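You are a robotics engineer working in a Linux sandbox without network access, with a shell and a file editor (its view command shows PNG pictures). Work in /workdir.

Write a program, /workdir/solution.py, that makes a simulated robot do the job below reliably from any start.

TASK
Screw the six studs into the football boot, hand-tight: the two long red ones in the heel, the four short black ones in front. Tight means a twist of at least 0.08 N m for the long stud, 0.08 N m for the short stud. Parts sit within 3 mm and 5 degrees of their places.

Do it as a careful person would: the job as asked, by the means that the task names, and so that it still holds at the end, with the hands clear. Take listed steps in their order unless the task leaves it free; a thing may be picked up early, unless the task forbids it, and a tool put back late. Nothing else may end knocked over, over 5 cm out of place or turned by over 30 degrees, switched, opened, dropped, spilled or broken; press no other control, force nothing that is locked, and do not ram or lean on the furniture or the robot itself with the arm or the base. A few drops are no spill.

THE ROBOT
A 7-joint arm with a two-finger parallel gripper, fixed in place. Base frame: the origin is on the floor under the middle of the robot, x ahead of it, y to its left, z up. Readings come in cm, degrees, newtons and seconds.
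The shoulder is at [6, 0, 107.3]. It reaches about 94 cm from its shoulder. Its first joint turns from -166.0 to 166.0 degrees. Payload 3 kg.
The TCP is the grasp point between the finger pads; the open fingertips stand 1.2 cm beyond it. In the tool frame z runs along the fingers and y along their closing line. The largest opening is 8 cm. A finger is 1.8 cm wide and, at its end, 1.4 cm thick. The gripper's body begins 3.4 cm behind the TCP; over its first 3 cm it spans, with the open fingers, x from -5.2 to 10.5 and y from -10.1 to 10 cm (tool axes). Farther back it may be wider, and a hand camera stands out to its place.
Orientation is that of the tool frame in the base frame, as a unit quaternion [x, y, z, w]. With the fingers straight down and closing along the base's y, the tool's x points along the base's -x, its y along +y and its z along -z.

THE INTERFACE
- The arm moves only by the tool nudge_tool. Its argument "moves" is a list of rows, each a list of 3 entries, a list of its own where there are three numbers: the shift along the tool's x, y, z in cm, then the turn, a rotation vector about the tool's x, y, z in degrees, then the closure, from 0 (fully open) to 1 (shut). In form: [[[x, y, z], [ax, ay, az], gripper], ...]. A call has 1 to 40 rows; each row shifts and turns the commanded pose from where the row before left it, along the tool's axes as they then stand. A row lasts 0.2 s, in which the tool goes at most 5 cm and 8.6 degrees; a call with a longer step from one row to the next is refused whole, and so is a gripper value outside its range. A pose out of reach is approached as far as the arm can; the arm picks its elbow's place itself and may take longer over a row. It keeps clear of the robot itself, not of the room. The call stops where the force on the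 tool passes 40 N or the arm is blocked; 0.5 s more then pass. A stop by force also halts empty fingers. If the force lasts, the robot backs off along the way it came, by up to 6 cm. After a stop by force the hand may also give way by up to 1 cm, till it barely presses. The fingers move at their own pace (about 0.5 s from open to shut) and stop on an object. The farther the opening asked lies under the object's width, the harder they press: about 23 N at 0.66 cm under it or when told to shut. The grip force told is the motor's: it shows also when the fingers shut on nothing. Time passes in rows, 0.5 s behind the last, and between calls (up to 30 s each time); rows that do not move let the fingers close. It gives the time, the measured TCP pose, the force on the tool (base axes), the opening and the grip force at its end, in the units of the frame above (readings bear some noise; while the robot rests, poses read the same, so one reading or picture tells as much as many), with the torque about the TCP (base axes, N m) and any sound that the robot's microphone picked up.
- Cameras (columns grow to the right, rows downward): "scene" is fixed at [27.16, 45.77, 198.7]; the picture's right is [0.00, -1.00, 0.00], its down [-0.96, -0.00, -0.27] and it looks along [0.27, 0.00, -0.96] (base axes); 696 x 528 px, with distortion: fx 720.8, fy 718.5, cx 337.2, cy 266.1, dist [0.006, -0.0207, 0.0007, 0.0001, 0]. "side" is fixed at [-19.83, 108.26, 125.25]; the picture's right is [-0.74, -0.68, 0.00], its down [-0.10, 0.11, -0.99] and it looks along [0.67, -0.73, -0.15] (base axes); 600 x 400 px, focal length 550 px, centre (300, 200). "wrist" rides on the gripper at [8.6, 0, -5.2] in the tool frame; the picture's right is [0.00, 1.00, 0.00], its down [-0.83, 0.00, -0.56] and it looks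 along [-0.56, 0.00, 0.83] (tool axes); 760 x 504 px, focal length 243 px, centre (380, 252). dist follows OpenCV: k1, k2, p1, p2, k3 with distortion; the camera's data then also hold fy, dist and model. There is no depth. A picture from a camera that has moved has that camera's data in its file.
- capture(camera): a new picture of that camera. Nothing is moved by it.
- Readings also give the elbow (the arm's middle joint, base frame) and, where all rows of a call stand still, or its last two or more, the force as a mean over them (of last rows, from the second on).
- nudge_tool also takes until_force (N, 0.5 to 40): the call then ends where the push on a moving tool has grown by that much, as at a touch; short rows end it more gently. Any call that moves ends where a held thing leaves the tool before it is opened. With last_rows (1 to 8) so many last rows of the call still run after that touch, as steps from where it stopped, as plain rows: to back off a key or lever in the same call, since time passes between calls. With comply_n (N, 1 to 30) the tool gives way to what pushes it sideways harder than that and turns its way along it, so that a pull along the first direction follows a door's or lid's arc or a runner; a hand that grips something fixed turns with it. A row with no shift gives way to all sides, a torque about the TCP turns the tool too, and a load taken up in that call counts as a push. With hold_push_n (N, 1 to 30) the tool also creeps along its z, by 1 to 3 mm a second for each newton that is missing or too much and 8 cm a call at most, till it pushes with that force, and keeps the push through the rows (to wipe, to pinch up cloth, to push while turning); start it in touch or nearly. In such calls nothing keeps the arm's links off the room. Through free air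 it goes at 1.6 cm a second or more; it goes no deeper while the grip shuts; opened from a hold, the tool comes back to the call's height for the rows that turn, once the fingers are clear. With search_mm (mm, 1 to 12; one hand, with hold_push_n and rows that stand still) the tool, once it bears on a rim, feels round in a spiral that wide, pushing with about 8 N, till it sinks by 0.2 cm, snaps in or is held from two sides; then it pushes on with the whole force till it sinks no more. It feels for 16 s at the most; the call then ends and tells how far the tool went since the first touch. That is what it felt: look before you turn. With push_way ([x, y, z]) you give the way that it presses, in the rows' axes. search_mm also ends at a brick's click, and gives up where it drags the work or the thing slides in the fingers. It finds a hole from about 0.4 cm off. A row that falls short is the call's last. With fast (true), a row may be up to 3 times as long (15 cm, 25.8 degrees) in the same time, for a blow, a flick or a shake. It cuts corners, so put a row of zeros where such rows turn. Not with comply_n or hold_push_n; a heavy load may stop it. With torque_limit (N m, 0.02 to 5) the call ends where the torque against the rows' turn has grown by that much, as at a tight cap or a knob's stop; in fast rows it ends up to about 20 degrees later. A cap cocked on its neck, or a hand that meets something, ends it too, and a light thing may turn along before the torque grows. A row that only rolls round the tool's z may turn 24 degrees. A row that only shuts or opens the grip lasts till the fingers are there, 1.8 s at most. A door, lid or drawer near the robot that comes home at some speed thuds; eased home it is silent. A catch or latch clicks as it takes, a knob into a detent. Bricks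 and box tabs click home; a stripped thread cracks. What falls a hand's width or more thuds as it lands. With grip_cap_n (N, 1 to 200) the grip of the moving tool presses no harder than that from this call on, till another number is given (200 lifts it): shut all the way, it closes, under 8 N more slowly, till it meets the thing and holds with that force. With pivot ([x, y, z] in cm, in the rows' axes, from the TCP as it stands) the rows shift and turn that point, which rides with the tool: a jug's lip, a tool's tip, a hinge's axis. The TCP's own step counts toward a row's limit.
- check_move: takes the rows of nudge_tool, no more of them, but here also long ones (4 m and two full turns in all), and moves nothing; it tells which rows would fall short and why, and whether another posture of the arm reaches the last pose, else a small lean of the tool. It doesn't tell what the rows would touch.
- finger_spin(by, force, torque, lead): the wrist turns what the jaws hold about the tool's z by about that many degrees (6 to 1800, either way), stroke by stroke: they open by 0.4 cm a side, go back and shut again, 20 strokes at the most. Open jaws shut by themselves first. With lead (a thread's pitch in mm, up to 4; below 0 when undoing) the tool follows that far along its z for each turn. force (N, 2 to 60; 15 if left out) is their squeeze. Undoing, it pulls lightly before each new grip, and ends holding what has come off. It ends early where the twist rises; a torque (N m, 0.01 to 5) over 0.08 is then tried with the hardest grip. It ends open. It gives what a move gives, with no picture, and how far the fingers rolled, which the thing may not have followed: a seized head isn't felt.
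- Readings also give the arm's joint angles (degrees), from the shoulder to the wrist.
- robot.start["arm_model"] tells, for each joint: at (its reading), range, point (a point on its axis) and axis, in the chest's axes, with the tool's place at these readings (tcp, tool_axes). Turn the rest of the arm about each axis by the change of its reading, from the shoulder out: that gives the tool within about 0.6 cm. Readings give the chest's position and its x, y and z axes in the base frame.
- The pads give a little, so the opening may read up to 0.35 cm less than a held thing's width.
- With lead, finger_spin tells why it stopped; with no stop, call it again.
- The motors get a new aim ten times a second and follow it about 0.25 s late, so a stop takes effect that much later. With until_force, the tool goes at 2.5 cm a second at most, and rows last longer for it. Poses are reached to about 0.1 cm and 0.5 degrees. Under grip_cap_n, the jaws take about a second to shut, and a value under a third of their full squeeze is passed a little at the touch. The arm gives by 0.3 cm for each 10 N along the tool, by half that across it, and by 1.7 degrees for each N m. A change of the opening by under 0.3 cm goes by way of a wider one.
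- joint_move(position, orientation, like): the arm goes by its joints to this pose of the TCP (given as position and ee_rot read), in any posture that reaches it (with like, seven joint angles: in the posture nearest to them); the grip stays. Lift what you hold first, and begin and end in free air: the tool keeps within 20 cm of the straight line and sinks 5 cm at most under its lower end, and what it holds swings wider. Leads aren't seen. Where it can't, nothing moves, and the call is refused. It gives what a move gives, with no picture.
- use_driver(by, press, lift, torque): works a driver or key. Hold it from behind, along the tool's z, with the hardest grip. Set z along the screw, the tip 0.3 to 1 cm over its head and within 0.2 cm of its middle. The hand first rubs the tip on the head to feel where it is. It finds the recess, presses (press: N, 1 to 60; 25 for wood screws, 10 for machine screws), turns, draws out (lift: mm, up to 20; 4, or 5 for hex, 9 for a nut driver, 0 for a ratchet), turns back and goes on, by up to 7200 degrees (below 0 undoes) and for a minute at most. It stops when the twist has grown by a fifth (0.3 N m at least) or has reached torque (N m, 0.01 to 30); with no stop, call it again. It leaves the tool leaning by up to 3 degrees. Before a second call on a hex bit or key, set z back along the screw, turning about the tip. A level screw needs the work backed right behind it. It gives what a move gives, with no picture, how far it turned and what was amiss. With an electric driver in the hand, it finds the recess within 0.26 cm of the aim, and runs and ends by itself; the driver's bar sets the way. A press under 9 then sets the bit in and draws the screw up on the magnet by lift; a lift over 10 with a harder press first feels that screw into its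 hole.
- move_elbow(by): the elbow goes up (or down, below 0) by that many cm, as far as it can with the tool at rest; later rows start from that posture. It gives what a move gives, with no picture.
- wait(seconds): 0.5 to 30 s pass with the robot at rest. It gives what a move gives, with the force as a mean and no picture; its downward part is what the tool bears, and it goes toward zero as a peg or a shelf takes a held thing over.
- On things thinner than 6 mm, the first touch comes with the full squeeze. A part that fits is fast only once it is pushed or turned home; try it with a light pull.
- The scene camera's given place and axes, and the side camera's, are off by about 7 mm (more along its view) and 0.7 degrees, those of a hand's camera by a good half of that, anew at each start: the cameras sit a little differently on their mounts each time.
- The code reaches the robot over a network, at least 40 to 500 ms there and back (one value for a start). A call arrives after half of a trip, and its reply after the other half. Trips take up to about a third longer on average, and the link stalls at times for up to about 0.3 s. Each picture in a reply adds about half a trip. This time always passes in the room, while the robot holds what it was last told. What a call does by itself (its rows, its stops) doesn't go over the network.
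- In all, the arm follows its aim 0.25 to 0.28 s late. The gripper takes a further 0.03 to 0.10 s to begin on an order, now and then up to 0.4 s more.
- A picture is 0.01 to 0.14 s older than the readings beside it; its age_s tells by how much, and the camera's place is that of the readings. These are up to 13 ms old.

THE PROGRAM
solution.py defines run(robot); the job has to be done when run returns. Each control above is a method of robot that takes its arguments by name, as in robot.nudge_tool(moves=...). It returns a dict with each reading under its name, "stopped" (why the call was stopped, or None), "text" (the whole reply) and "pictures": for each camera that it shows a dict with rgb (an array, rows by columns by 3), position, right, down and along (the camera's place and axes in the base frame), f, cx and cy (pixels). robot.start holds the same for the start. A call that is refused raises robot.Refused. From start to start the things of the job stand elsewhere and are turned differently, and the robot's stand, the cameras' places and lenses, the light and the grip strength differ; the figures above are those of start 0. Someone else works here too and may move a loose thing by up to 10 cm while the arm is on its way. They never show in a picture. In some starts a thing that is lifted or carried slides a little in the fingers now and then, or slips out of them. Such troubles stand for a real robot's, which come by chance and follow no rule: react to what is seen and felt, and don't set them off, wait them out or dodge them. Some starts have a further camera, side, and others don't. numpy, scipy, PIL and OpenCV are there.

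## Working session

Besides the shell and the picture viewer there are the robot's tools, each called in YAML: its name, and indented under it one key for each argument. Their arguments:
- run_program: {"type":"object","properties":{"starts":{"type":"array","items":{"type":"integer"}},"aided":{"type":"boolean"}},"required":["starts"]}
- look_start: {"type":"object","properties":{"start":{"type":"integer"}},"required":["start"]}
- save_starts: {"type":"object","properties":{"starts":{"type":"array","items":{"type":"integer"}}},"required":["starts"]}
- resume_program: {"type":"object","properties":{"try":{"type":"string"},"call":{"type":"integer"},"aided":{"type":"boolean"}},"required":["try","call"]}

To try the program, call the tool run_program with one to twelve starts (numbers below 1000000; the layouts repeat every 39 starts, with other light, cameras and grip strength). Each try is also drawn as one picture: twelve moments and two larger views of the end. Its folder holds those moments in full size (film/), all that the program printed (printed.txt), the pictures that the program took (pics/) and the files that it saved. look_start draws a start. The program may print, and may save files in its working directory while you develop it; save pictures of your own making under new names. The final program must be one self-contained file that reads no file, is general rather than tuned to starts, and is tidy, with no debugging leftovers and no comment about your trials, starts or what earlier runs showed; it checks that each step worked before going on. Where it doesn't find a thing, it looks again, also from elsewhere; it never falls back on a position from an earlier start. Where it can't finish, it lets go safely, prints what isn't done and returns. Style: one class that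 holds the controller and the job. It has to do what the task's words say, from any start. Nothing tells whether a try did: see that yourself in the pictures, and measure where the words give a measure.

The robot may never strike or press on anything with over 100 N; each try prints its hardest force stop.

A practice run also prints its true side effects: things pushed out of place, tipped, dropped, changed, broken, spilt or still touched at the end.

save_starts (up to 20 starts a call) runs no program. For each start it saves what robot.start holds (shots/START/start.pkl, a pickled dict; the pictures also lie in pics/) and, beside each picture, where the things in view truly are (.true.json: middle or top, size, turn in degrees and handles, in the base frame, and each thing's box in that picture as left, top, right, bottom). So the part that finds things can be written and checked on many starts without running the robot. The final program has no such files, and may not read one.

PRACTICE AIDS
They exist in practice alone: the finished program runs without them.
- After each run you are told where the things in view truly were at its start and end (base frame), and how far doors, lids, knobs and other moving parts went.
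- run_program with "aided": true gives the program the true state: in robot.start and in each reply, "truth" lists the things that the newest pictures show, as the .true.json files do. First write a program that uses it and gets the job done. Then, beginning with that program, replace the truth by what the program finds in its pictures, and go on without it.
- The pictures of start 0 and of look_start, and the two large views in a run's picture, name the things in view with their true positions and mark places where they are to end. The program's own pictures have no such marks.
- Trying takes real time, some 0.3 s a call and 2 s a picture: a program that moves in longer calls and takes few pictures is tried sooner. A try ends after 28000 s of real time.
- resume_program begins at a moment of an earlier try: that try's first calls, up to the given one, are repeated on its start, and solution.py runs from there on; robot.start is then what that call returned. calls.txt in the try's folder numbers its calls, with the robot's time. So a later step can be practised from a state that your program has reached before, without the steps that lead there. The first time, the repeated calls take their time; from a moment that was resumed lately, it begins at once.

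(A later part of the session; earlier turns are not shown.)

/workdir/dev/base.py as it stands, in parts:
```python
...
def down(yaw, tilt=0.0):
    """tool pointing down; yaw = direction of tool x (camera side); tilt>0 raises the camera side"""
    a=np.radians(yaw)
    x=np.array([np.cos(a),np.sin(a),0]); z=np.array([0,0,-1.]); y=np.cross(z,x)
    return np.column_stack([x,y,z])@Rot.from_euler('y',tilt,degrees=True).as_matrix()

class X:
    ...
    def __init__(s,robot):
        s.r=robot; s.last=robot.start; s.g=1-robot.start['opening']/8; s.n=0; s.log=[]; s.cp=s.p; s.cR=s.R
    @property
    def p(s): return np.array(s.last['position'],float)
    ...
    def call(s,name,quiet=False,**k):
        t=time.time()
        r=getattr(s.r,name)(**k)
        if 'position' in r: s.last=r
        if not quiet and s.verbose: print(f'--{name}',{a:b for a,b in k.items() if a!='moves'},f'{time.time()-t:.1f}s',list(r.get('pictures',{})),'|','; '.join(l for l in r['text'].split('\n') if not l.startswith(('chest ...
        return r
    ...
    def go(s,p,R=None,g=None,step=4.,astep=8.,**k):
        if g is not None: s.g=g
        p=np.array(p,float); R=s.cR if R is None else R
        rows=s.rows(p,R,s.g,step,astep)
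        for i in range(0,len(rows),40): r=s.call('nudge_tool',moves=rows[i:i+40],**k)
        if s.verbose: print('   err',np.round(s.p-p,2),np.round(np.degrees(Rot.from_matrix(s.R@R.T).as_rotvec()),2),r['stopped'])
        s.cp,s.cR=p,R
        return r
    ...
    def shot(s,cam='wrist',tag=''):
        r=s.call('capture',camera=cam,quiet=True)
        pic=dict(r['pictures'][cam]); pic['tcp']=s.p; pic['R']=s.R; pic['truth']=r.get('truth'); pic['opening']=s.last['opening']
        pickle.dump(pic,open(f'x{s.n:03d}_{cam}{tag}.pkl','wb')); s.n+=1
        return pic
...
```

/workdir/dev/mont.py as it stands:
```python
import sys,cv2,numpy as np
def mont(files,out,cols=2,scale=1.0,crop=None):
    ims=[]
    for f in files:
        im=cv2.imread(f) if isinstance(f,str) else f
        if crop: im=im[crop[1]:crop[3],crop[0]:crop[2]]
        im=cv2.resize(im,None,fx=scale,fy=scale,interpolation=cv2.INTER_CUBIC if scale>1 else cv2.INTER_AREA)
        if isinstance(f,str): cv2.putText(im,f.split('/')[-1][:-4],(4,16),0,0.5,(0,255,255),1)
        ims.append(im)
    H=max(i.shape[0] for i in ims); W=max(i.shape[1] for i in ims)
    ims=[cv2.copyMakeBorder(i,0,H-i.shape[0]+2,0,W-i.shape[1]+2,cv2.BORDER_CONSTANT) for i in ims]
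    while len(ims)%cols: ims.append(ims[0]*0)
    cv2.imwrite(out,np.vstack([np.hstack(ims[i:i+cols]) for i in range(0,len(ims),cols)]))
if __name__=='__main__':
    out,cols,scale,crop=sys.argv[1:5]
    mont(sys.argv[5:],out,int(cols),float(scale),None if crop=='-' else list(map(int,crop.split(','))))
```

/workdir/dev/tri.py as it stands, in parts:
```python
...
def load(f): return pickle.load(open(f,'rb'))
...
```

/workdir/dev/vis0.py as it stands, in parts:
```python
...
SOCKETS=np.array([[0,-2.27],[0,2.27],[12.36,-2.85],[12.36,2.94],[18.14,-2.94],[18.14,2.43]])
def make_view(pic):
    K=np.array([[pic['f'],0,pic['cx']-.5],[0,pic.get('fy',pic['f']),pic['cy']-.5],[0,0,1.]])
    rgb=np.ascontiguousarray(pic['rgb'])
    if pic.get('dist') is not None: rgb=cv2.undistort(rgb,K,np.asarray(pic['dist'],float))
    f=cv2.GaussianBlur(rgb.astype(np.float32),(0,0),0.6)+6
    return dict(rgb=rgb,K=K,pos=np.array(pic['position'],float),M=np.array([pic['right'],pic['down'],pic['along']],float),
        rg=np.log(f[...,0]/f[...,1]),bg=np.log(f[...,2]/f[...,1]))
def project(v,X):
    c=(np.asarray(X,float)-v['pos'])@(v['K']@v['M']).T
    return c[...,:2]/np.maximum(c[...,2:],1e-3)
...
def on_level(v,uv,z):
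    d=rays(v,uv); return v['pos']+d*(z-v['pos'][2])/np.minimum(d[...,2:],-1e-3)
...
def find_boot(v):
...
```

View /workdir/tmp/a.png

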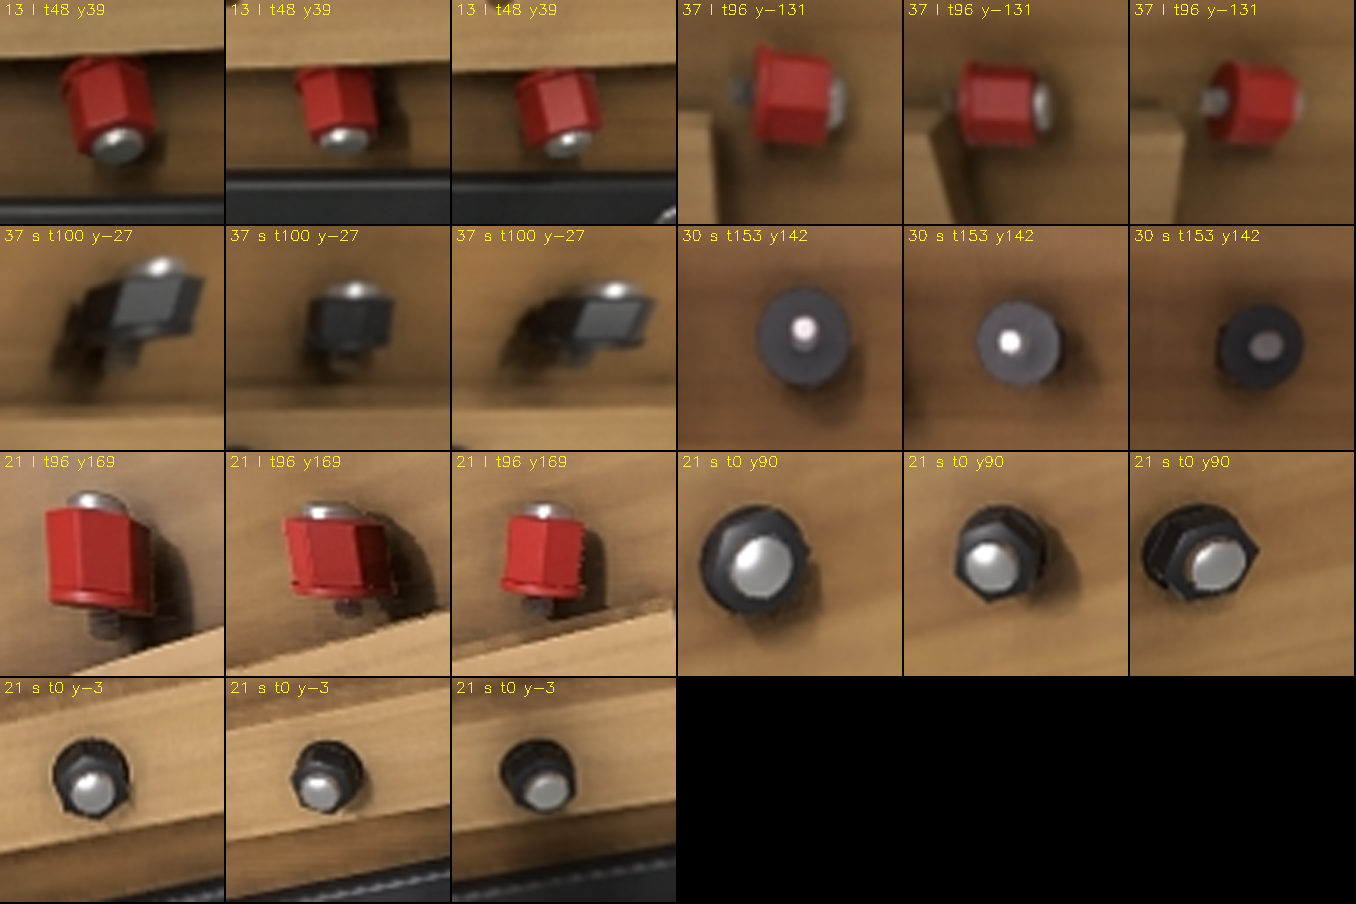

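```bash
cd /workdir; sed -i "s|s.g=1-robot.start\['opening'\]/8;|s.g=float(np.clip(1-robot.start['opening']/8,0,1));|" dev/base.py
cat > dev/e6.py <<'E'
def run(robot):
    x=X(robot)
    b=None
    for c in ('scene','wrist'):
        b=b or find_boot(make_view(robot.start['pictures'][c]))
    o,a=b[1],b[2]; ex=np.array([np.cos(a),np.sin(a),0]); ey=np.array([-np.sin(a),np.cos(a),0])
    front=np.degrees(a)-90
    def P(u,v,w): return o+u*ex+v*ey+[0,0,w]
    log=[]
    def pr(tag):
        r=x.last; log.append((tag,r['joint angles'],r['elbow'],r['position'],r['ee_rot'],r['clock'],r['stopped']))
        pickle.dump((log,{k:v for k,v in robot.start.items() if k!='pictures'}),open('log.pkl','wb'))
    def jm(p,R,like=None):
        k={} if like is None else dict(like=like)
        try:
            r=x.call('joint_move',position=list(map(float,p)),orientation=Rot.from_matrix(R).as_quat().tolist(),**k); x.cp,x.cR=p,R
        except robot.Refused as e: print('refused',str(e)[:200])
    def slow(p,R,tag,n=5):
        p0,R0=x.cp,x.cR; rv=Rot.from_matrix(R0.T@R).as_rotvec()
        for i in range(1,n+1):
            x.go(p0+(p-p0)*i/n,R0@Rot.from_rotvec(rv*i/n).as_matrix()); pr(tag)
    pr('start')
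    jm(P(9,-6,26),down(front)); pr('jm')
    for i in range(3):
        x.call('nudge_tool',moves=[[[0,0,0],[0,0,0],0]]*10); pr('still')
    slow(P(-1,-8,22),down(front-60,-12),'a')
    slow(P(9,-8,22),down(front,15),'b')
    slow(P(19,-8,22),down(front+60,-12),'c')
    r=x.call('move_elbow',by=15); pr('elbow'); print(r['text'][:200])
    for i in range(2):
        x.call('nudge_tool',moves=[[[0,0,0],[0,0,0],0]]*10); pr('still')
    slow(P(19,-8,18),x.cR,'d',2)
    slow(P(9,-8,22),down(front),'e',3)
    for i in range(3):
        x.call('nudge_tool',moves=[[[0,0,0],[0,0,24],0]]*4); pr('roll+')
    for i in range(6):
        x.call('nudge_tool',moves=[[[0,0,0],[0,0,-24],0]]*4); pr('roll-')
E
cat dev/base.py dev/vis0.py dev/e6.py > solution.py
```

```text
(no output)
```

run_program:
  starts: [21,10]

```text
start 21: the program ran to its end; ended at 63 s after 36 calls; force stops 0; side effects: none; picture: runs/008_start21/film.png
truly, at the start (base frame, cm): long stud middle [50.4, 32.2, 90.9], turned 169.0 degrees; long stud middle [75.0, 34.4, 92.3], turned -3.0 degrees; short stud middle [38.6, 43.5, 91.0], turned 90.0 degrees; short stud middle [60.0, 35.1, 92.0], turned -3.0 degrees; short stud middle [65.0, 34.9, 92.0], turned -3.0 degrees; short stud middle [70.0, 34.6, 92.0], turned -3.0 degrees
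truly, at the end (base frame, cm): long stud middle [50.4, 32.2, 90.9], turned 169.0 degrees; long stud middle [75.0, 34.4, 92.3], turned -3.0 degrees; short stud middle [38.6, 43.5, 91.0], turned 90.0 degrees; short stud middle [60.0, 35.1, 92.0], turned -3.0 degrees; short stud middle [65.0, 34.9, 92.0], turned -3.0 degrees; short stud middle [70.0, 34.6, 92.0], turned -3.0 degrees; leaflet middle [43.5, 62.2, 103.3], turned 2.0 degrees; stud block middle [62.5, 35.0, 90.8], turned -3.0 degrees
clock: 31.1
position: [64.25, 38.27, 122.22]
ee_rot: [0.867, -0.497, -0.003, 0.033]
ft_force: [0.1, -0.7, 0.2]
moment: [-0.01, 0.0, 0.04]
opening: 7.99
grip_force: 0.0
joint angles: [27.9, 44.3, 17.2,

start 10: the program ran to its end; ended at 44 s after 36 calls; force stops 0; side effects: none; picture: runs/008_start10/film.png
truly, at the start (base frame, cm): long stud middle [6.0, 72.3, 92.3], turned -51.0 degrees; long stud middle [18.6, 56.8, 92.3], turned -51.0 degrees; short stud middle [-1.6, 81.1, 91.0], turned 153.0 degrees; short stud middle [9.1, 68.4, 92.0], turned -51.0 degrees; short stud middle [12.3, 64.6, 92.0], turned -51.0 degrees; short stud middle [15.4, 60.7, 92.0], turned -51.0 degrees
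truly, at the end (base frame, cm): long stud middle [6.0, 72.3, 92.3], turned -51.0 degrees; long stud middle [18.6, 56.8, 92.3], turned -51.0 degrees; short stud middle [-1.6, 81.1, 91.0], turned 153.0 degrees; short stud middle [9.1, 68.4, 92.0], turned -51.0 degrees; short stud middle [12.3, 64.6, 92.0], turned -51.0 degrees; short stud middle [15.4, 60.7, 92.0], turned -51.0 degrees
refused it found no way there; nothing moved
clock: 24.0
position: [-12.53, 37.2, 128.01]
ee_rot: [-0.533, 0.822, -0.013, 0.199]
ft_force: [0.8, 0.5, 0.7]
moment: [-0.02, 0.05, 0.04]
opening: 7.99
grip_force: 0.1
joint angles: [35.6, -62.8, 50.0
```

```bash
cd /workdir; python3 - <<'E'
import pickle,numpy as np
for s in (21,10):
    log,st=pickle.load(open(f'runs/008_start{s}/log.pkl','rb'))
    for l in log[:(99 if s==21 else 8)]: print(l[0],l[1],np.round(l[2]),np.round(l[3],1),l[5],(l[6] or '')[:150])
print(st['arm_model']); print({k:v for k,v in st.items() if k not in('arm_model','text','truth')})
E
```

```text
start [43.0, -34.1, 4.1, 124.9, 2.3, 89.2, 46.4] [ -3.  -7. 138.] [ 30.   27.4 125.1] 0.0 
jm [32.8, 29.8, 7.8, 48.0, -4.0, 102.5, -51.7] [ 25.  13. 131.] [ 59.6  40.7 126.3] 3.3 
still [32.8, 29.9, 7.8, 47.7, -4.1, 102.6, -51.7] [ 25.  13. 130.] [ 59.6  40.7 126.3] 6.1 
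still [32.8, 29.9, 7.8, 47.7, -4.1, 102.6, -51.7] [ 25.  13. 130.] [ 59.6  40.7 126.3] 8.9 
still [32.8, 29.9, 7.8, 47.7, -4.1, 102.6, -51.7] [ 25.  13. 130.] [ 59.6  40.7 126.3] 11.8 
a [29.2, 19.5, 11.5, 66.1, -3.4, 92.3, -38.6] [ 21.  10. 134.] [ 57.6  40.2 125.4] 13.1 
a [29.2, 12.0, 10.8, 78.6, -1.4, 84.5, -26.6] [ 18.   9. 136.] [ 55.6  39.8 124.6] 14.3 
a [29.8, 6.3, 10.4, 87.9, -1.0, 78.5, -14.3] [ 15.   7. 138.] [ 53.7  39.4 123.8] 15.5 
a [30.2, 0.7, 10.5, 96.8, -0.8, 72.6, -1.5] [ 13.   6. 139.] [ 51.7  39.  123.1] 16.7 
a [30.5, -3.7, 11.2, 103.6, -1.6, 68.2, 12.0] [ 10.   4. 140.] [ 49.8  38.6 122.4] 17.9 
b [30.2, 2.3, 10.9, 95.1, -2.6, 75.8, -1.1] [ 13.   6. 139.] [ 51.7  38.6 122.3] 19.1 
b [30.0, 8.8, 11.1, 85.7, -4.8, 83.7, -13.1] [ 16.   8. 137.] [ 53.7  38.6 122.2] 20.3 
b [30.0, 15.8, 11.7, 75.3, -8.1, 91.5, -25.2] [ 19.  10. 136.] [ 55.7  38.6 122.3] 21.5 
b [31.1, 23.9, 12.3, 62.6, -12.9, 100.4, -37.3] [ 23.  12. 133.] [ 57.7  38.6 122.4] 22.7 
b [33.4, 33.9, 12.2, 46.6, -18.6, 110.0, -51.2] [ 25.  15. 129.] [ 59.7  38.6 122.3] 23.9 
c [30.6, 36.6, 14.3, 42.6, -16.7, 108.3, -64.2] [ 27.  15. 128.] [ 61.7  38.7 122.3] 25.2 
c [31.5, 48.4, 14.9, 21.3, -15.9, 114.9, -79.1] [ 29.  17. 122.] [ 63.6  38.7 122.3] 26.8 
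c [31.5, 48.4, 14.9, 21.4, -15.9, 114.9, -79.0] [ 29.  17. 122.] [ 63.6  38.7 122.3] 27.8 
c [29.8, 46.6, 16.1, 24.9, -14.8, 113.1, -81.6] [ 30.  16. 123.] [ 63.9  38.6 122.2] 28.9 
c [29.0, 46.9, 16.8, 24.6, -14.2, 112.8, -84.6] [ 30.  16. 123.] [ 64.3  38.3 122.2] 29.9 
elbow [27.9, 44.3, 17.2, 29.5, -13.8, 110.7, -84.1] [ 29.  15. 124.] [ 64.2  38.3 122.2] 31.1 
still [27.9, 44.3, 17.2, 29.5, -13.8, 110.7, -84.1] [ 29.  15. 124.] [ 64.3  38.3 122.2] 33.9 
still [27.9, 44.3, 17.2, 29.5, -13.8, 110.7, -84.1] [ 29.  15. 124.] [ 64.3  38.3 122.2] 36.7 
d [23.9, 36.7, 18.5, 46.5, -12.3, 101.8, -83.4] [ 28.  13. 128.] [ 64.4  37.9 120.2] 37.8 
d [22.0, 33.8, 18.8, 54.3, -11.6, 97.0, -83.4] [ 27.  12. 129.] [ 64.6  37.3 118.3] 38.7 
e [25.7, 27.8, 16.5, 62.8, -12.7, 93.1, -60.5] [ 24.  12. 132.] [ 61.7  39.2 119. ] 40.1 
e [31.0, 25.3, 14.2, 65.3, -15.0, 94.3, -37.0] [ 23.  12. 133.] [ 58.5  41.  119.7] 41.6 
e [36.5, 25.3, 12.3, 63.9, -17.2, 98.3, -14.4] [ 22.  14. 132.] [ 55.6  43.  120.4] 43.0 
roll+ [44.2, 24.8, 1.0, 64.1, -12.8, 97.7, 79.5] [ 21.  15. 132.] [ 55.6  42.8 120.4] 44.7 
roll+ [79.6, 77.6, -124.4, 59.1, 80.0, 125.0, 118.7] [ 18.  28. 118.] [ 55.6  42.9 120.4] 48.6 
roll+ [76.4, 81.6, -131.7, 58.9, 88.1, 129.3, 118.8] [ 19.  28. 117.] [ 55.6  42.9 120.3] 49.9 
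roll- [76.9, 81.1, -130.8, 58.6, 87.0, 128.7, 22.4] [ 19.  28. 118.] [ 55.5  43.  120.3] 51.4 
roll- [77.0, 81.0, -130.6, 58.9, 86.9, 128.6, -73.5] [ 19.  28. 118.] [ 55.5  43.  120.4] 53.0 
roll- [77.9, 80.1, -128.8, 59.2, 84.9, 127.6, -169.7] [ 19.  28. 118.] [ 55.5  42.9 120.4] 54.6 
roll- [3.4, 55.8, 93.9, 60.0, -70.7, 120.1, -208.4] [ 31.  10. 125.] [ 55.4  43.  120.3] 60.3 
roll- [5.4, 64.2, 106.1, 59.2, -83.9, 127.1, -208.7] [ 33.  11. 123.] [ 55.4  43.  120.2] 62.0 
roll- [5.4, 64.2, 106.1, 59.2, -83.9, 127.1, -208.7] [ 33.  11. 123.] [ 55.4  43.  120.2] 63.1 
start [38.2, -34.4, 63.6, 91.8, 31.3, 103.0, 105.0] [-10.  -4. 135.] [-25.9  38.6 130.3] 0.0 
jm [38.2, -34.4, 63.6, 91.8, 31.3, 103.0, 105.0] [-10.  -4. 135.] [-25.9  38.6 130.3] 0.0 
still [38.2, -34.4, 63.6, 91.8, 31.3, 103.0, 105.0] [-10.  -4. 135.] [-25.9  38.6 130.3] 2.8 
still [38.2, -34.4, 63.6, 91.8, 31.3, 103.0, 105.0] [-10.  -4. 135.] [-25.9  38.6 130.3] 5.4 
still [38.2, -34.4, 63.6, 91.8, 31.3, 103.0, 105.0] [-10.  -4. 135.] [-25.9  38.6 130.3] 8.0 
a [5.6, -60.7, 56.9, 88.3, 54.5, 119.4, 81.0] [-20.   4. 127.] [-18.4  44.8 128.8] 9.9 
a [-7.9, -69.1, 52.8, 86.0, 62.5, 125.2, 73.3] [-20.  10. 123.] [-14.   48.4 127.9] 11.2 
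a [-7.8, -69.1, 52.8, 86.0, 62.5, 125.1, 73.4] [-20.  10. 123.] [-14.   48.4 127.9] 12.0 
{'at': [38.22, -34.41, 63.59, 91.76, 31.31, 103.04, 104.99], 'range': [[-164.0, 164.0], [-99.0, 99.0], [-164.0, 164.0], [6.0, 174.0], [-164.0, 164.0], [-33.0, 179.0], [-209.0, 119.0]], 'point': [[6.0, 0.0, 0.0], [6.0, 0.0, 0.0], [-8.03, -11.05, 26.07], [-10.22, -3.37, 28.14], [-23.63, 30.11, 43.68], [-23.63, 30.11, 43.68], [-25.91, 38.62, 32.99]], 'axis': [[0.0, 0.0, 1.0], [-0.6187, 0.7856, 0.0], [-0.444, -0.3497, 0.825], [-0.8557, -0.1077, -0.5062], [-0.2521, 0.941, 0.2259], [-0.9659, -0.2588, 0.0001], [-0.0002, 0.0003, -1.0]], 'slides': [False, False, False, False, False, False, False], 'tcp': [-25.92, 38.62, 22.99], 'tool_axes': [[-1.0, -0.0002, 0.0002], [-0.0002, 1.0, 0.0003], [-0.0002, 0.0003, -1.0]]}
{'stopped': None, 'clock': 0.0, 'position': [-25.93, 38.61, 130.29], 'ee_rot': [0.0, 1.0, 0.0, 0.0], 'ft_force': [0.0, -0.8, -0.2], 'moment': [-0.01, -0.01, -0.02], 'opening': 7.99, 'grip_force': 0.0, 'joint angles': [38.2, -34.4, 63.6, 91.8, 31.3, 103.0, 105.0], 'elbow': [-10.17, -3.58, 135.18], 'chest position': [0.01, -0.0, 107.3], 'chest axes': [[1.0, 0.0002, 0.0], [-0.0002, 1.0, 0.0], [0.0, 0.0, 1.0]]}
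```

```bash
cd /workdir; python3 dev/mont.py tmp/a.png 2 1 - shots/10/pics/*.png runs/008_start10/film/05*.png; python3 - <<'E'
import pickle,numpy as np
B=pickle.load(open('tmp/boots.pkl','rb'))
print(type(B), list(B.items())[:1] if isinstance(B,dict) else B[:1])
for s in range(39):
    st=pickle.load(open(f'shots/{s}/start.pkl','rb'))
    b=B[s]
    print(s,np.round(b[1],0),round(np.degrees(b[2])),'tcp',np.round(st['position']),'q',np.round(st['joint angles']).astype(int).tolist(),'sh',np.round(st['chest position'][2],1),'cam',np.round(st['pictures']['scene']['position']))
E
```

```text
<class 'dict'> [(0, {'scene': (np.float64(5.978127857212301), array([ 66.23218369,  43.53871685, 101.95460834]), np.float64(-1.5737295687744295), np.float64(0.021872142787698782), np.int64(6)), 'wrist': None})]Traceback (most recent call last):
  File "<stdin>", line 7, in <module>
KeyError: 1
```

View /workdir/tmp/a.png

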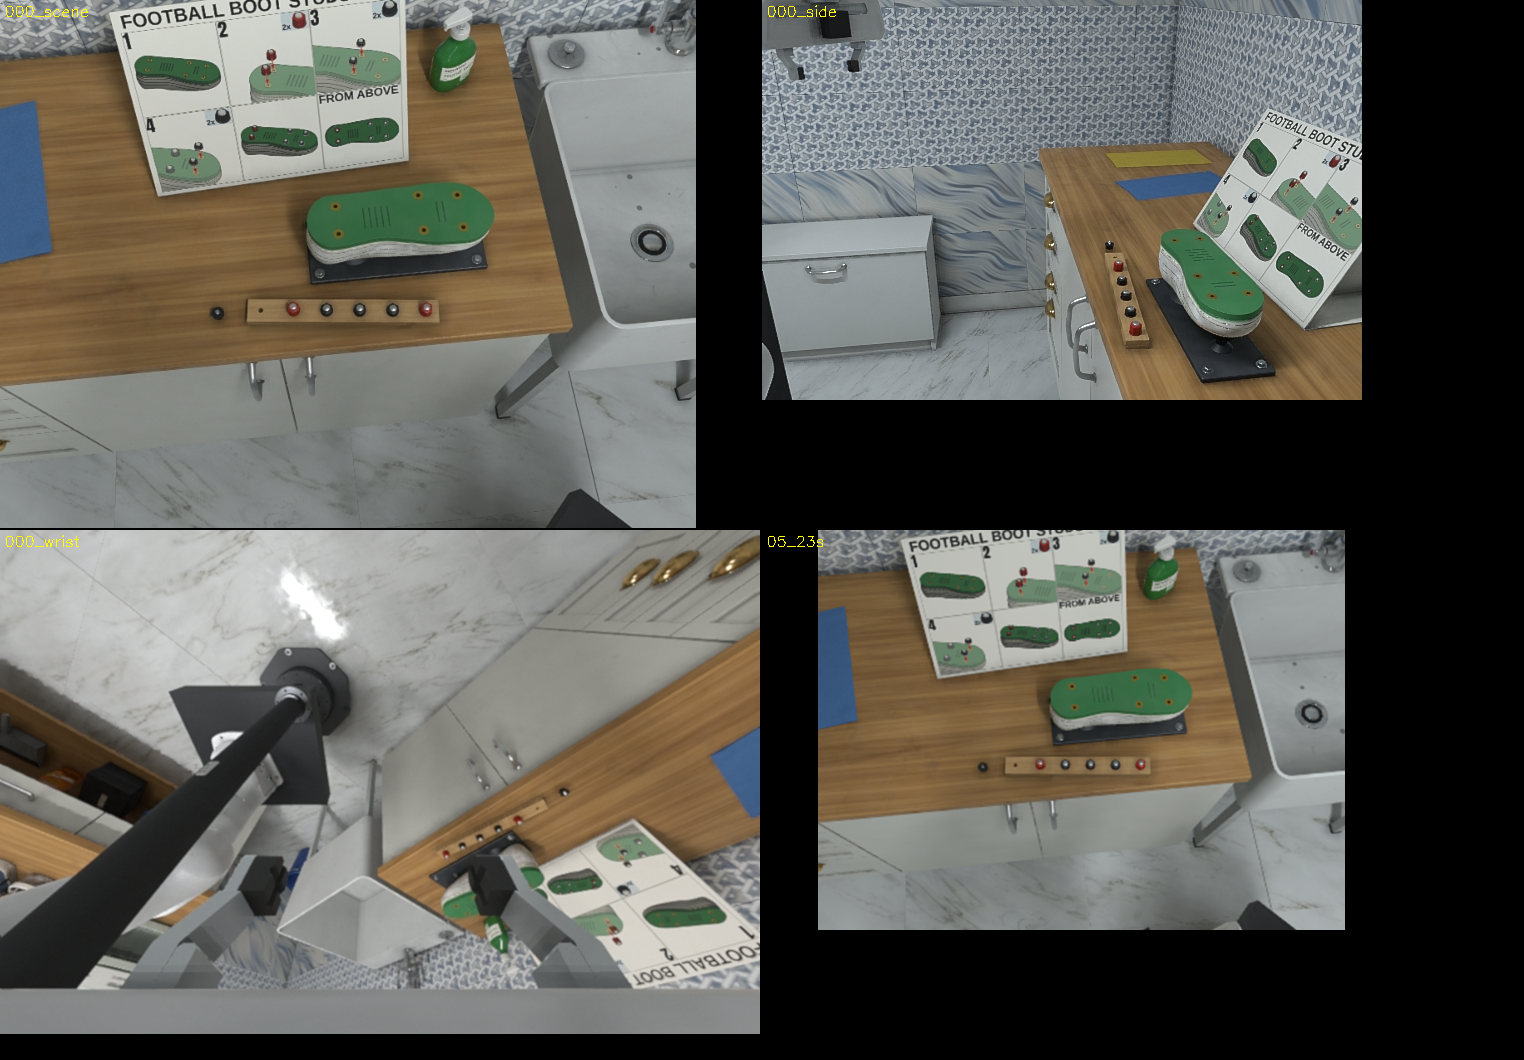

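```bash
cd /workdir; python3 - <<'E'
import pickle,numpy as np,sys
sys.path.insert(0,'dev')
from vis0 import *
B=pickle.load(open('tmp/boots.pkl','rb'))
for s in range(39):
    st=pickle.load(open(f'shots/{s}/start.pkl','rb'))
    b=B[s]['scene'] or B[s]['wrist']
    o=b[1]; toe=o+18*np.array([np.cos(b[2]),np.sin(b[2]),0])
    pol=lambda p:(int(np.hypot(p[0]-6,p[1])),int(np.degrees(np.arctan2(p[1],p[0]-6))))
    print(s,'heel',pol(o),'toe',pol(toe),round(np.degrees(b[2])),'tcp',pol(st['position']),int(st['position'][2]),'q',*np.round(st['joint angles']).astype(int),'sh',np.round(st['chest position'][2]),'cam',*np.round(st['pictures']['scene']['position']).astype(int))
st=pickle.load(open(f'shots/10/start.pkl','rb')); v=make_view(st['pictures']['wrist'])
print(on_level(v,[290,168],74),on_level(v,[290,168],72), v['pos'])
st=pickle.load(open(f'shots/21/start.pkl','rb')); v=make_view(st['pictures']['side'])
print(on_level(v,[141,243],74),on_level(v,[141,243],72), v['pos'])
E
```

```text
0 heel (74, 35) toe (65, 22) -90 tcp (37, 91) 128 q 65 -34 18 118 10 94 81 sh 107.0 cam 27 46 199
1 heel (71, 40) toe (75, 26) -44 tcp (45, 72) 121 q 74 -19 -1 117 0 82 73 sh 107.0 cam 48 10 185
2 heel (59, 65) toe (69, 51) 0 tcp (49, 72) 124 q 72 -12 1 107 0 85 72 sh 107.0 cam 49 32 185
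3 heel (59, -26) toe (56, -43) -136 tcp (36, -32) 129 q -25 -31 -5 116 -3 96 -30 sh 107.0 cam 49 9 187
4 heel (66, 25) toe (60, 10) -91 tcp (43, 45) 126 q 42 -21 3 113 1 88 44 sh 107.0 cam 36 14 187
5 heel (69, 73) toe (62, 59) -45 tcp (41, 81) 119 q 76 -26 4 126 2 80 80 sh 107.0 cam 24 30 184
6 heel (69, 21) toe (65, 6) -89 tcp (34, 13) 127 q 5 -36 6 122 3 94 10 sh 107.0 cam 33 18 190
7 heel (77, 66) toe (72, 52) -45 tcp (42, 56) 121 q 53 -25 3 122 1 82 56 sh 107.0 cam 35 35 189
8 heel (64, 21) toe (60, 5) -90 tcp (38, 18) 125 q 12 -30 5 120 2 89 16 sh 107.0 cam 34 41 186
9 heel (55, 85) toe (59, 67) 0 tcp (35, 59) 127 q 52 -36 5 122 3 94 56 sh 107.0 cam 30 62 187
10 heel (75, 80) toe (66, 68) -45 tcp (50, 129) 130 q 38 -34 64 92 31 103 105 sh 107.0 cam -19 44 195
11 heel (70, 82) toe (61, 68) -46 tcp (43, 93) 129 q 67 -21 20 106 7 94 86 sh 107.0 cam 20 33 186
12 heel (75, 81) toe (66, 68) -45 tcp (33, 49) 127 q 41 -38 6 124 4 94 46 sh 107.0 cam -5 35 195
13 heel (67, 77) toe (73, 63) -1 tcp (40, 97) 122 q 67 -31 22 123 11 86 86 sh 107.0 cam 16 20 188
14 heel (63, 15) toe (74, 3) -45 tcp (43, 41) 129 q 37 -19 4 106 1 93 40 sh 107.0 cam 47 -13 185
15 heel (58, 63) toe (55, 45) -45 tcp (40, 66) 119 q 85 -29 -14 129 -7 80 74 sh 107.0 cam 40 43 189
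16 heel (73, 76) toe (65, 63) -45 tcp (49, 106) 125 q 79 -13 24 105 5 87 102 sh 107.0 cam -3 40 190
17 heel (66, 79) toe (58, 65) -45 tcp (52, 113) 125 q 72 -8 38 99 5 87 110 sh 107.0 cam -12 44 190
18 heel (75, 75) toe (68, 62) -45 tcp (39, 97) 124 q 67 -32 22 122 12 88 86 sh 107.0 cam -10 61 185
19 heel (72, 77) toe (64, 63) -45 tcp (41, 39) 119 q 37 -26 2 126 1 80 39 sh 107.0 cam 4 47 199
20 heel (64, 45) toe (77, 35) 0 tcp (36, 5) 129 q 0 -32 4 116 2 96 4 sh 107.0 cam 36 14 194
21 heel (64, 46) toe (78, 36) 0 tcp (36, 48) 125 q 43 -34 4 125 2 89 46 sh 107.0 cam 52 8 188
22 heel (66, 36) toe (57, 21) -90 tcp (37, 0) 128 q 0 -30 0 116 0 94 0 sh 107.0 cam 22 34 196
23 heel (73, 28) toe (66, 15) -90 tcp (42, 12) 123 q 8 -24 3 120 1 84 11 sh 107.0 cam 57 39 187
24 heel (66, 58) toe (77, 47) 0 tcp (47, 99) 119 q 43 -24 47 116 17 81 85 sh 107.0 cam 25 22 189
25 heel (74, 71) toe (67, 58) -45 tcp (35, 55) 130 q 46 -34 6 117 3 97 52 sh 107.0 cam 8 51 192
26 heel (65, 27) toe (59, 12) -90 tcp (42, 8) 121 q 5 -24 3 122 1 82 8 sh 107.0 cam 35 53 186
27 heel (71, 82) toe (75, 68) -1 tcp (42, 33) 120 q 29 -25 3 124 1 81 32 sh 107.0 cam 20 41 195
28 heel (69, 39) toe (60, 25) -89 tcp (37, 17) 120 q 11 -34 4 132 2 82 15 sh 107.0 cam 25 46 195
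29 heel (72, 32) toe (78, 19) -44 tcp (41, 43) 128 q 39 -24 4 111 2 93 42 sh 107.0 cam 46 12 188
30 heel (66, 26) toe (60, 10) -91 tcp (34, 52) 120 q 54 -38 -1 134 0 84 53 sh 107.0 cam 23 36 189
31 heel (69, 40) toe (73, 26) -45 tcp (46, -4) 122 q -2 -18 -2 116 -1 82 -4 sh 107.0 cam 59 5 189
32 heel (69, 73) toe (63, 58) -44 tcp (48, 62) 129 q 60 -12 3 100 1 92 62 sh 107.0 cam -7 48 189
33 heel (80, 73) toe (73, 61) -44 tcp (46, 41) 127 q 39 -16 2 106 1 90 41 sh 107.0 cam 16 44 195
34 heel (69, 73) toe (62, 58) -45 tcp (43, 35) 124 q 31 -22 4 116 2 86 34 sh 107.0 cam -3 32 192
35 heel (65, 75) toe (58, 60) -45 tcp (46, 71) 126 q 69 -16 2 108 0 88 71 sh 107.0 cam -4 51 186
36 heel (75, 72) toe (68, 59) -45 tcp (41, 77) 120 q 73 -27 3 126 1 80 76 sh 107.0 cam 31 69 190
37 heel (74, 80) toe (65, 67) -46 tcp (39, 92) 123 q 64 -32 22 124 11 86 82 sh 107.0 cam 0 49 192
38 heel (68, -28) toe (65, -43) -135 tcp (48, -34) 120 q 8 -18 -37 114 -11 81 -26 sh 107.0 cam 70 1 188
[-17.7277114   16.46743933  74.        ] [-17.18271503  15.74730389  72.        ] [-34.47  38.59 135.44]
[-15.56703548  17.5202648   74.        ] [-19.82249     18.26662703  72.        ] [118.65  -6.02 137.08]
```

```bash
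cd /workdir; cat > dev/e7.py <<'E'
def run(robot):
    x=X(robot)
    def pr(tag):
        r=x.last; print(tag,r['joint angles'],np.round(r['elbow']),np.round(r['position']),r['clock'],(r['stopped'] or '')[:80])
    def jm(p,R,like=None):
        k={} if like is None else dict(like=like)
        try:
            r=x.call('joint_move',position=list(map(float,p)),orientation=Rot.from_matrix(R).as_quat().tolist(),**k); x.cp,x.cR=p,R; return True
        except robot.Refused as e: print('refused',str(e)[:100])
    pr('start'); x.shot('scene')
    for az,r,z,yaw in ((75,55,122,225),(75,45,125,225),(60,40,128,225),(20,40,128,180),(0,40,128,180)):
        p=np.array([6+r*np.cos(np.radians(az)),r*np.sin(np.radians(az)),z])
        ok=jm(p,down(yaw),[az,-10,0,105,0,85,az+180-yaw]); pr('jm')
        if ok: break
    x.shot()
E
cat dev/base.py dev/vis0.py dev/e7.py > solution.py; python3 dev/mont.py tmp/a.png 3 0.8 - shots/{0,11,13,16,17,24,37,18,38,3}/pics/*side.png 2>/dev/null || ls shots/{0,11,13,16,17,24,37,18,38,3}/pics/*side.png
```

```text
(no output)
```

run_program:
  starts: [10,49,88]

```text
start 10: the program ran to its end; ended at 1 s after 7 calls; force stops 0; side effects: none; picture: runs/009_start10/film.png
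truly, at the start (base frame, cm): long stud middle [6.0, 72.3, 92.3], turned -51.0 degrees; long stud middle [18.6, 56.8, 92.3], turned -51.0 degrees; short stud middle [-1.6, 81.1, 91.0], turned 153.0 degrees; short stud middle [9.1, 68.4, 92.0], turned -51.0 degrees; short stud middle [12.3, 64.6, 92.0], turned -51.0 degrees; short stud middle [15.4, 60.7, 92.0], turned -51.0 degrees
truly, at the end (base frame, cm): long stud middle [6.0, 72.3, 92.3], turned -51.0 degrees; long stud middle [18.6, 56.8, 92.3], turned -51.0 degrees; short stud middle [-1.6, 81.1, 91.0], turned 153.0 degrees; short stud middle [9.1, 68.4, 92.0], turned -51.0 degrees; short stud middle [12.3, 64.6, 92.0], turned -51.0 degrees; short stud middle [15.4, 60.7, 92.0], turned -51.0 degrees
start [38.2, -34.4, 63.6, 91.8, 31.3, 103.0, 105.0] [-10.  -4. 135.] [-26.  39. 130.] 0.0 
refused it found no way there; nothing moved
jm [38.2, -34.4, 63.6, 91.8, 31.3, 103.0, 105.0] [-10.  -4. 135.] [-26.  39. 130.] 0.0 
refused it found no way there; nothing moved
jm [38.2, -34.4, 63.6, 91.8, 31.3, 103.0, 105.0] [-10.  -4. 135.] [-26.  39. 130.] 0.0 
refused it found no way there; nothing moved
jm [38.2, -34.4, 63.6, 91.8, 31.3, 103.0, 105.0] [-10.  -4. 135.] [-26.  39. 130.] 0.0 
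refused it found no way there; nothing moved
jm [38.2, -34.4, 63.6, 91.8, 31.3, 103.0, 105.0] [-10.  -4. 135.] [-26.  39. 130.] 0.0 
refused it found no way there; nothing moved
jm [38.2, -34.4, 63.6, 91.8, 31.3, 103.0, 105.0] [-10.  -4. 135.] [-26.  39. 130.] 0.0

start 49: the program ran to its end; ended at 4 s after 3 calls; force stops 0; side effects: none; picture: runs/009_start49/film.png
truly, at the start (base frame, cm): long stud middle [6.0, 72.3, 92.3], turned -51.0 degrees; long stud middle [18.6, 56.8, 92.3], turned -51.0 degrees; short stud middle [-1.5, 81.1, 91.0], turned 153.0 degrees; short stud middle [9.1, 68.4, 92.0], turned -51.0 degrees; short stud middle [12.3, 64.5, 92.0], turned -51.0 degrees; short stud middle [15.4, 60.7, 92.0], turned -51.0 degrees; stud block middle [10.7, 66.5, 90.8], turned -51.0 degrees
truly, at the end (base frame, cm): long stud middle [6.0, 72.3, 92.3], turned -51.0 degrees; long stud middle [18.6, 56.8, 92.3], turned -51.0 degrees; short stud middle [-1.5, 81.1, 91.0], turned 153.0 degrees; short stud middle [9.1, 68.4, 92.0], turned -51.0 degrees; short stud middle [12.3, 64.5, 92.0], turned -51.0 degrees; short stud middle [15.4, 60.7, 92.0], turned -51.0 degrees; stud block middle [10.7, 66.5, 90.8], turned -51.0 degrees
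start [75.6, -18.8, 4.3, 109.0, 1.4, 89.7, 79.7] [  5.  -2. 140.] [ 13.  44. 127.] 0.0 
jm [75.2, -1.9, -0.2, 98.8, -0.1, 83.3, 30.0] [  8.   7. 139.] [ 20.  53. 122.] 2.8

start 88: the program ran to its end; ended at 5 s after 3 calls; force stops 0; side effects: none; picture: runs/009_start88/film.png
truly, at the start (base frame, cm): long stud middle [6.0, 72.3, 92.3], turned -51.0 degrees; long stud middle [18.6, 56.8, 92.3], turned -51.0 degrees; short stud middle [-1.6, 81.1, 91.0], turned 153.0 degrees; short stud middle [9.1, 68.4, 92.0], turned -51.0 degrees; short stud middle [12.3, 64.6, 92.0], turned -51.0 degrees; short stud middle [15.4, 60.7, 92.0], turned -51.0 degrees; stud block middle [10.7, 66.5, 90.8], turned -51.0 degrees
truly, at the end (base frame, cm): long stud middle [6.0, 72.3, 92.3], turned -51.0 degrees; long stud middle [18.6, 56.8, 92.3], turned -51.0 degrees; short stud middle [-1.6, 81.1, 91.0], turned 153.0 degrees; short stud middle [9.1, 68.4, 92.0], turned -51.0 degrees; short stud middle [12.3, 64.6, 92.0], turned -51.0 degrees; short stud middle [15.4, 60.7, 92.0], turned -51.0 degrees; stud block middle [10.7, 66.5, 90.8], turned -51.0 degrees
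start [117.5, 5.1, -13.2, 79.8, 1.2, 95.2, 104.5] [  2.  10. 138.] [ -9.  55. 129.] 0.0 
jm [73.0, -2.1, 2.0, 99.0, -0.1, 83.1, 29.8] [  8.   7. 139.] [ 20.  53. 122.] 3.6
```

View /workdir/tmp/a.png

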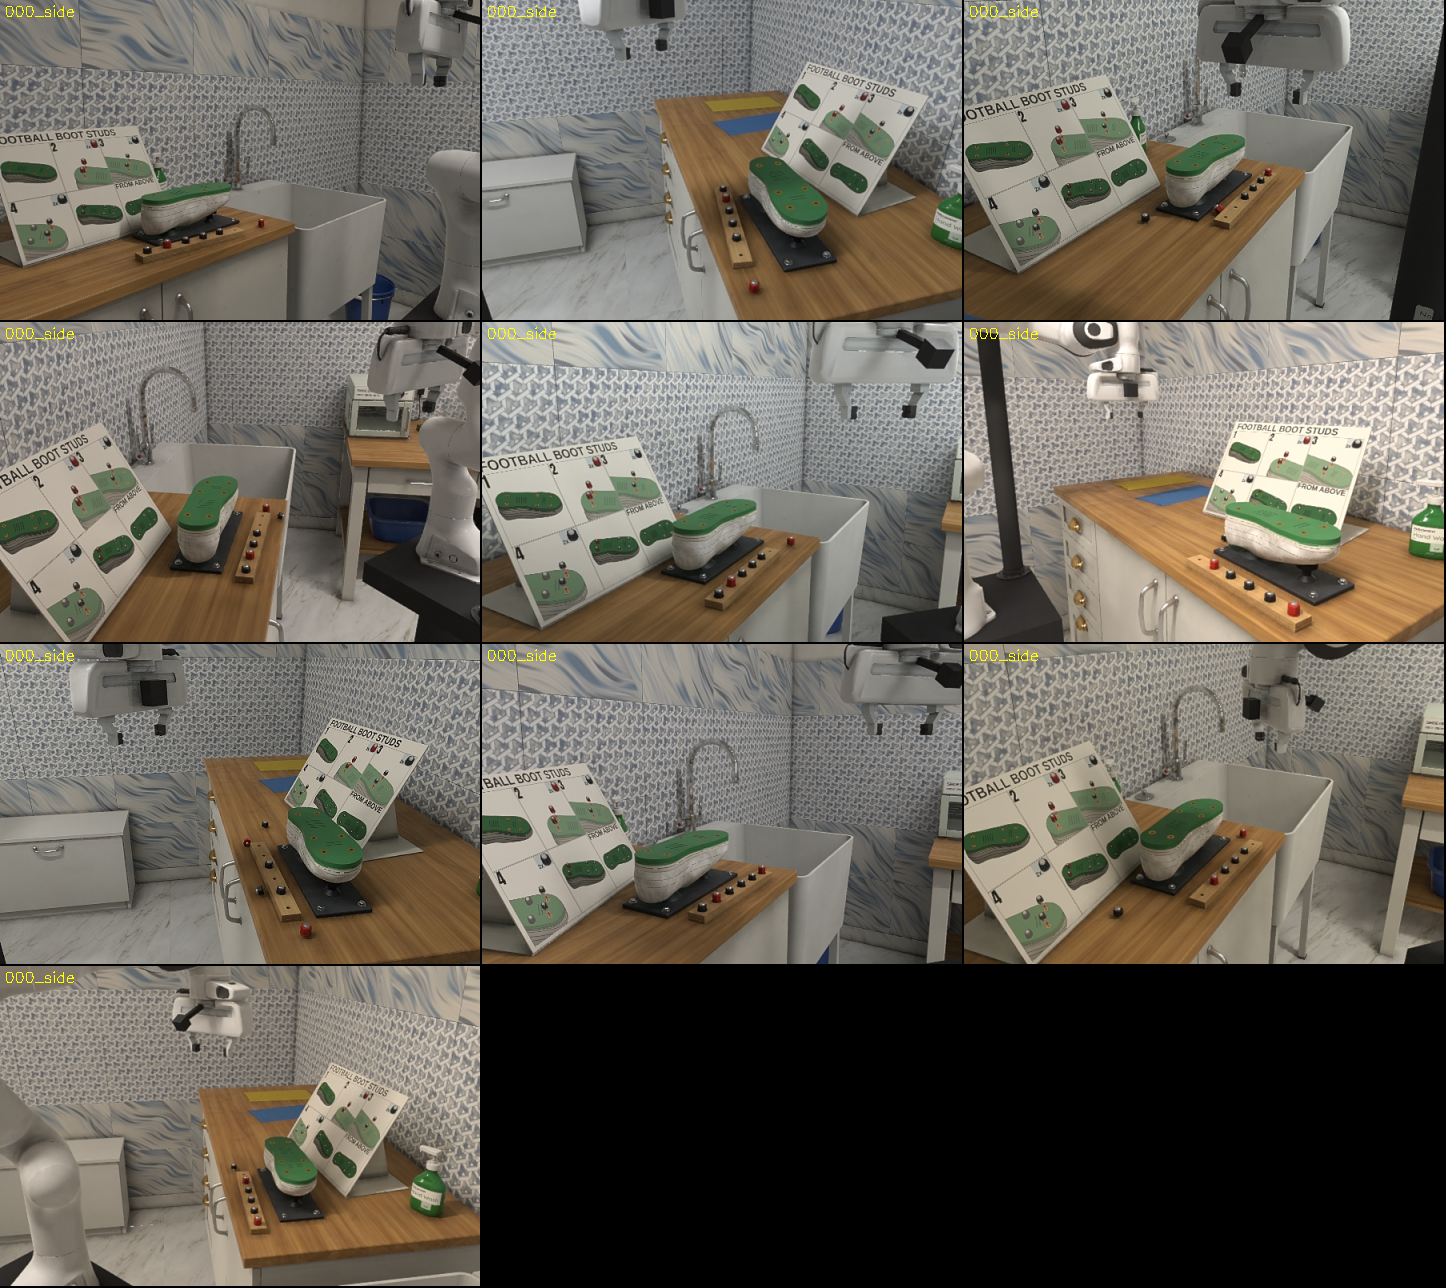

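```bash
cd /workdir; grep -a -o "the arm would[^\"]\{0,200\}" runs/007_start10/printed.txt | head -3; cat runs/007_start10/printed.txt | cut -c1-500 | head -5
```

```text
the arm would meet the robot's body; short by 3.1 cm and 0.0 degrees; no clear posture reaches the last pose from here)
the arm would meet the robot's body; short by 3.1 cm and 0.0 degrees; no clear posture reaches the last pose from here)
the arm would meet the robot's body; short by 3.0 cm and 20.0 degrees; no clear posture reaches the last pose from here; it does with the tool turned by [-13.0, 8.0, 2.0] degrees about the base axes)
{'stopped': None, 'text': "would fall short: row 1, 2, 3 (row 1: the arm would meet the robot's body; short by 3.1 cm and 0.0 degrees; no clear posture reaches the last pose from here)", 'would fall short': "row 1, 2, 3 (row 1: the arm would meet the robot's body; short by 3.1 cm and 0.0 degrees; no clear posture reaches the last pose from here)", 'truth': [{'name': 'long stud', 'centre': [6.0, 72.3, 92.3], 'size': [2.0, 2.0, 2.4], 'yaw': -51.0, 'tilt': 0, 'foot_top_z': [91.0, 93.5]}, {'name': '
{'stopped': None, 'text': "would fall short: row 1 (row 1: the arm would meet the robot's body; short by 3.0 cm and 20.0 degrees; no clear posture reaches the last pose from here; it does with the tool turned by [-13.0, 8.0, 2.0] degrees about the base axes)", 'would fall short': "row 1 (row 1: the arm would meet the robot's body; short by 3.0 cm and 20.0 degrees; no clear posture reaches the last pose from here; it does with the tool turned by [-13.0, 8.0, 2.0] degrees about the base axes)", 't
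```

```bash
cd /workdir; cat > dev/reach.py <<'E'
import pickle,numpy as np,sys,json
sys.path.insert(0,'dev')
from vis0 import *
B=pickle.load(open('tmp/boots.pkl','rb'))
out={}
for s in range(39):
    st=pickle.load(open(f'shots/{s}/start.pkl','rb'))
    cam='scene' if B[s]['scene'] else 'wrist'
    b=B[s][cam]; v=make_view(st['pictures'][cam])
    T=json.load(open(f'shots/{s}/pics/000_{cam}.true.json'))
    T=T if isinstance(T,list) else T['things']
    key=[k for k in T[0] if 'box' in k][0]
    d=[np.array(t['centre'])-on_level(v,np.array(t[key],float).reshape(2,2).mean(0)-.5,t['centre'][2]) for t in T if t['name'].endswith(' stud')]
    d=np.median(d,0)
    o=on_level(v,project(v,b[1]),100.78)+d*0.92
    a=np.radians(np.round(np.degrees(b[2])/45)*45)
    H=o[:2]+SOCKETS@np.array([[np.cos(a),np.sin(a)],[-np.sin(a),np.cos(a)]])
    out[s]=(o,a)
    r=np.linalg.norm(H-[6,0],axis=1)
    if r.max()>73: print(s,np.round(d,1),np.round(r,1))
print(out[0])
pickle.dump(out,open('tmp/boots_true.pkl','wb'))
E
python3 dev/reach.py
```

```text
0 [-1.2  0.8  0. ] [72.4 76.  65.1 70.2 62.4 67.3]
1 [ 0.3 -0.1  0. ] [68.9 73.4 70.5 76.1 72.2 77.3]
7 [-0.9  0.1  0. ] [74.6 78.8 70.2 75.8 69.  74.3]
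10 [ 0.6 -0.4  0. ] [73.3 77.  66.2 71.3 63.5 68.5]
12 [ 1.  -0.3  0. ] [73.2 76.9 66.1 71.2 63.5 68.4]
13 [ 0.3 -0.9  0. ] [65.  69.4 68.3 73.7 70.8 75.6]
14 [ 0.4 -0.1  0. ] [62.4 66.4 69.  73.6 72.7 76.7]
16 [-0.9 -0.9  0. ] [70.6 74.4 64.1 69.4 61.9 67. ]
18 [-0.1  0.7  0. ] [74.9 78.8 68.8 74.1 66.7 71.8]
19 [ 0.2 -0.   0. ] [70.5 74.4 64.  69.3 61.8 66.9]
20 [-0.6 -0.   0. ] [62.2 65.5 71.3 74.9 76.  79.1]
21 [ 0.1 -1.3  0. ] [62.  65.2 71.  74.6 75.7 78.8]
23 [ 0.2 -1.3  0. ] [71.  75.  65.4 70.9 63.6 68.8]
24 [ 0.5 -1.2  0. ] [63.3 67.1 70.4 74.8 74.4 78.2]
25 [0.1 0.3 0. ] [72.  76.  66.6 72.1 64.9 70.1]
27 [ 0.6 -0.7  0. ] [68.9 73.4 71.2 76.7 73.1 78.1]
29 [ 1.1 -0.6  0. ] [70.7 75.1 74.  79.3 76.3 81.1]
31 [1.9 1.1 0. ] [68.9 73.4 70.6 76.2 72.2 77.3]
33 [0.1 0.5 0. ] [79.1 83.  73.2 78.7 71.3 76.4]
36 [ 0.7 -1.2  0. ] [72.1 76.2 66.7 72.2 65.  70.2]
37 [0.2 0.8 0. ] [73.2 76.9 66.1 71.3 63.5 68.5]
(array([ 65.58553946,  44.23912782, 100.78      ]), np.float64(-1.5707963267948966))
```

```bash
cd /workdir; cat > dev/leaf.py <<'E'
import pickle,numpy as np,sys,json,glob
BT=pickle.load(open('tmp/boots_true.pkl','rb'))
S=np.array([[0,-2.27],[0,2.27],[12.36,-2.85],[12.36,2.94],[18.14,-2.94],[18.14,2.43]])
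for s in range(39):
    T={}
    for f in glob.glob(f'shots/{s}/pics/*.true.json'):
        t=json.load(open(f)); t=t if isinstance(t,list) else t['things']
        for x in t: T[(x['name'],tuple(x['centre']))]=x
    o,a=BT[s]; Rb=np.array([[np.cos(a),np.sin(a)],[-np.sin(a),np.cos(a)]])
    L=[x for x in T.values() if x['name']=='leaflet']
    if not L: print(s,'none'); continue
    L=L[0]; c=Rb@(np.array(L['centre'][:2])-o[:2]); y=np.radians(L['yaw'])-a
    y=(y+np.pi/2)%np.pi-np.pi/2; n=np.array([-np.sin(y),np.cos(y)]); e=c-n*L['size'][1]/2
    d=lambda p:(e-p)@n
    loose=[Rb@(np.array(x['centre'][:2])-o[:2]) for x in T.values() if x['name'].endswith(' stud')]
    near=min(loose,key=d)
    print(s,'edge mid',np.round(e),'yaw',round(np.degrees(y)),'hole clr',round(min(d(p) for p in S)+.53*15.7-10.6,1),'nearest stud',np.round(near),round(d(near),1))
E
python3 dev/leaf.py
```

```text
0 none
1 none
2 edge mid [-5. 13.] yaw 13 hole clr 9.3 nearest stud [-15.  -0.] 10.5
3 none
4 none
5 none
6 none
7 none
8 none
9 none
10 none
11 none
12 none
13 none
14 none
15 none
16 none
17 none
18 none
19 none
20 none
21 none
22 none
23 none
24 none
25 none
26 none
27 none
28 none
29 none
30 none
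31 none
32 none
33 none
34 none
35 none
36 none
37 none
38 none
```

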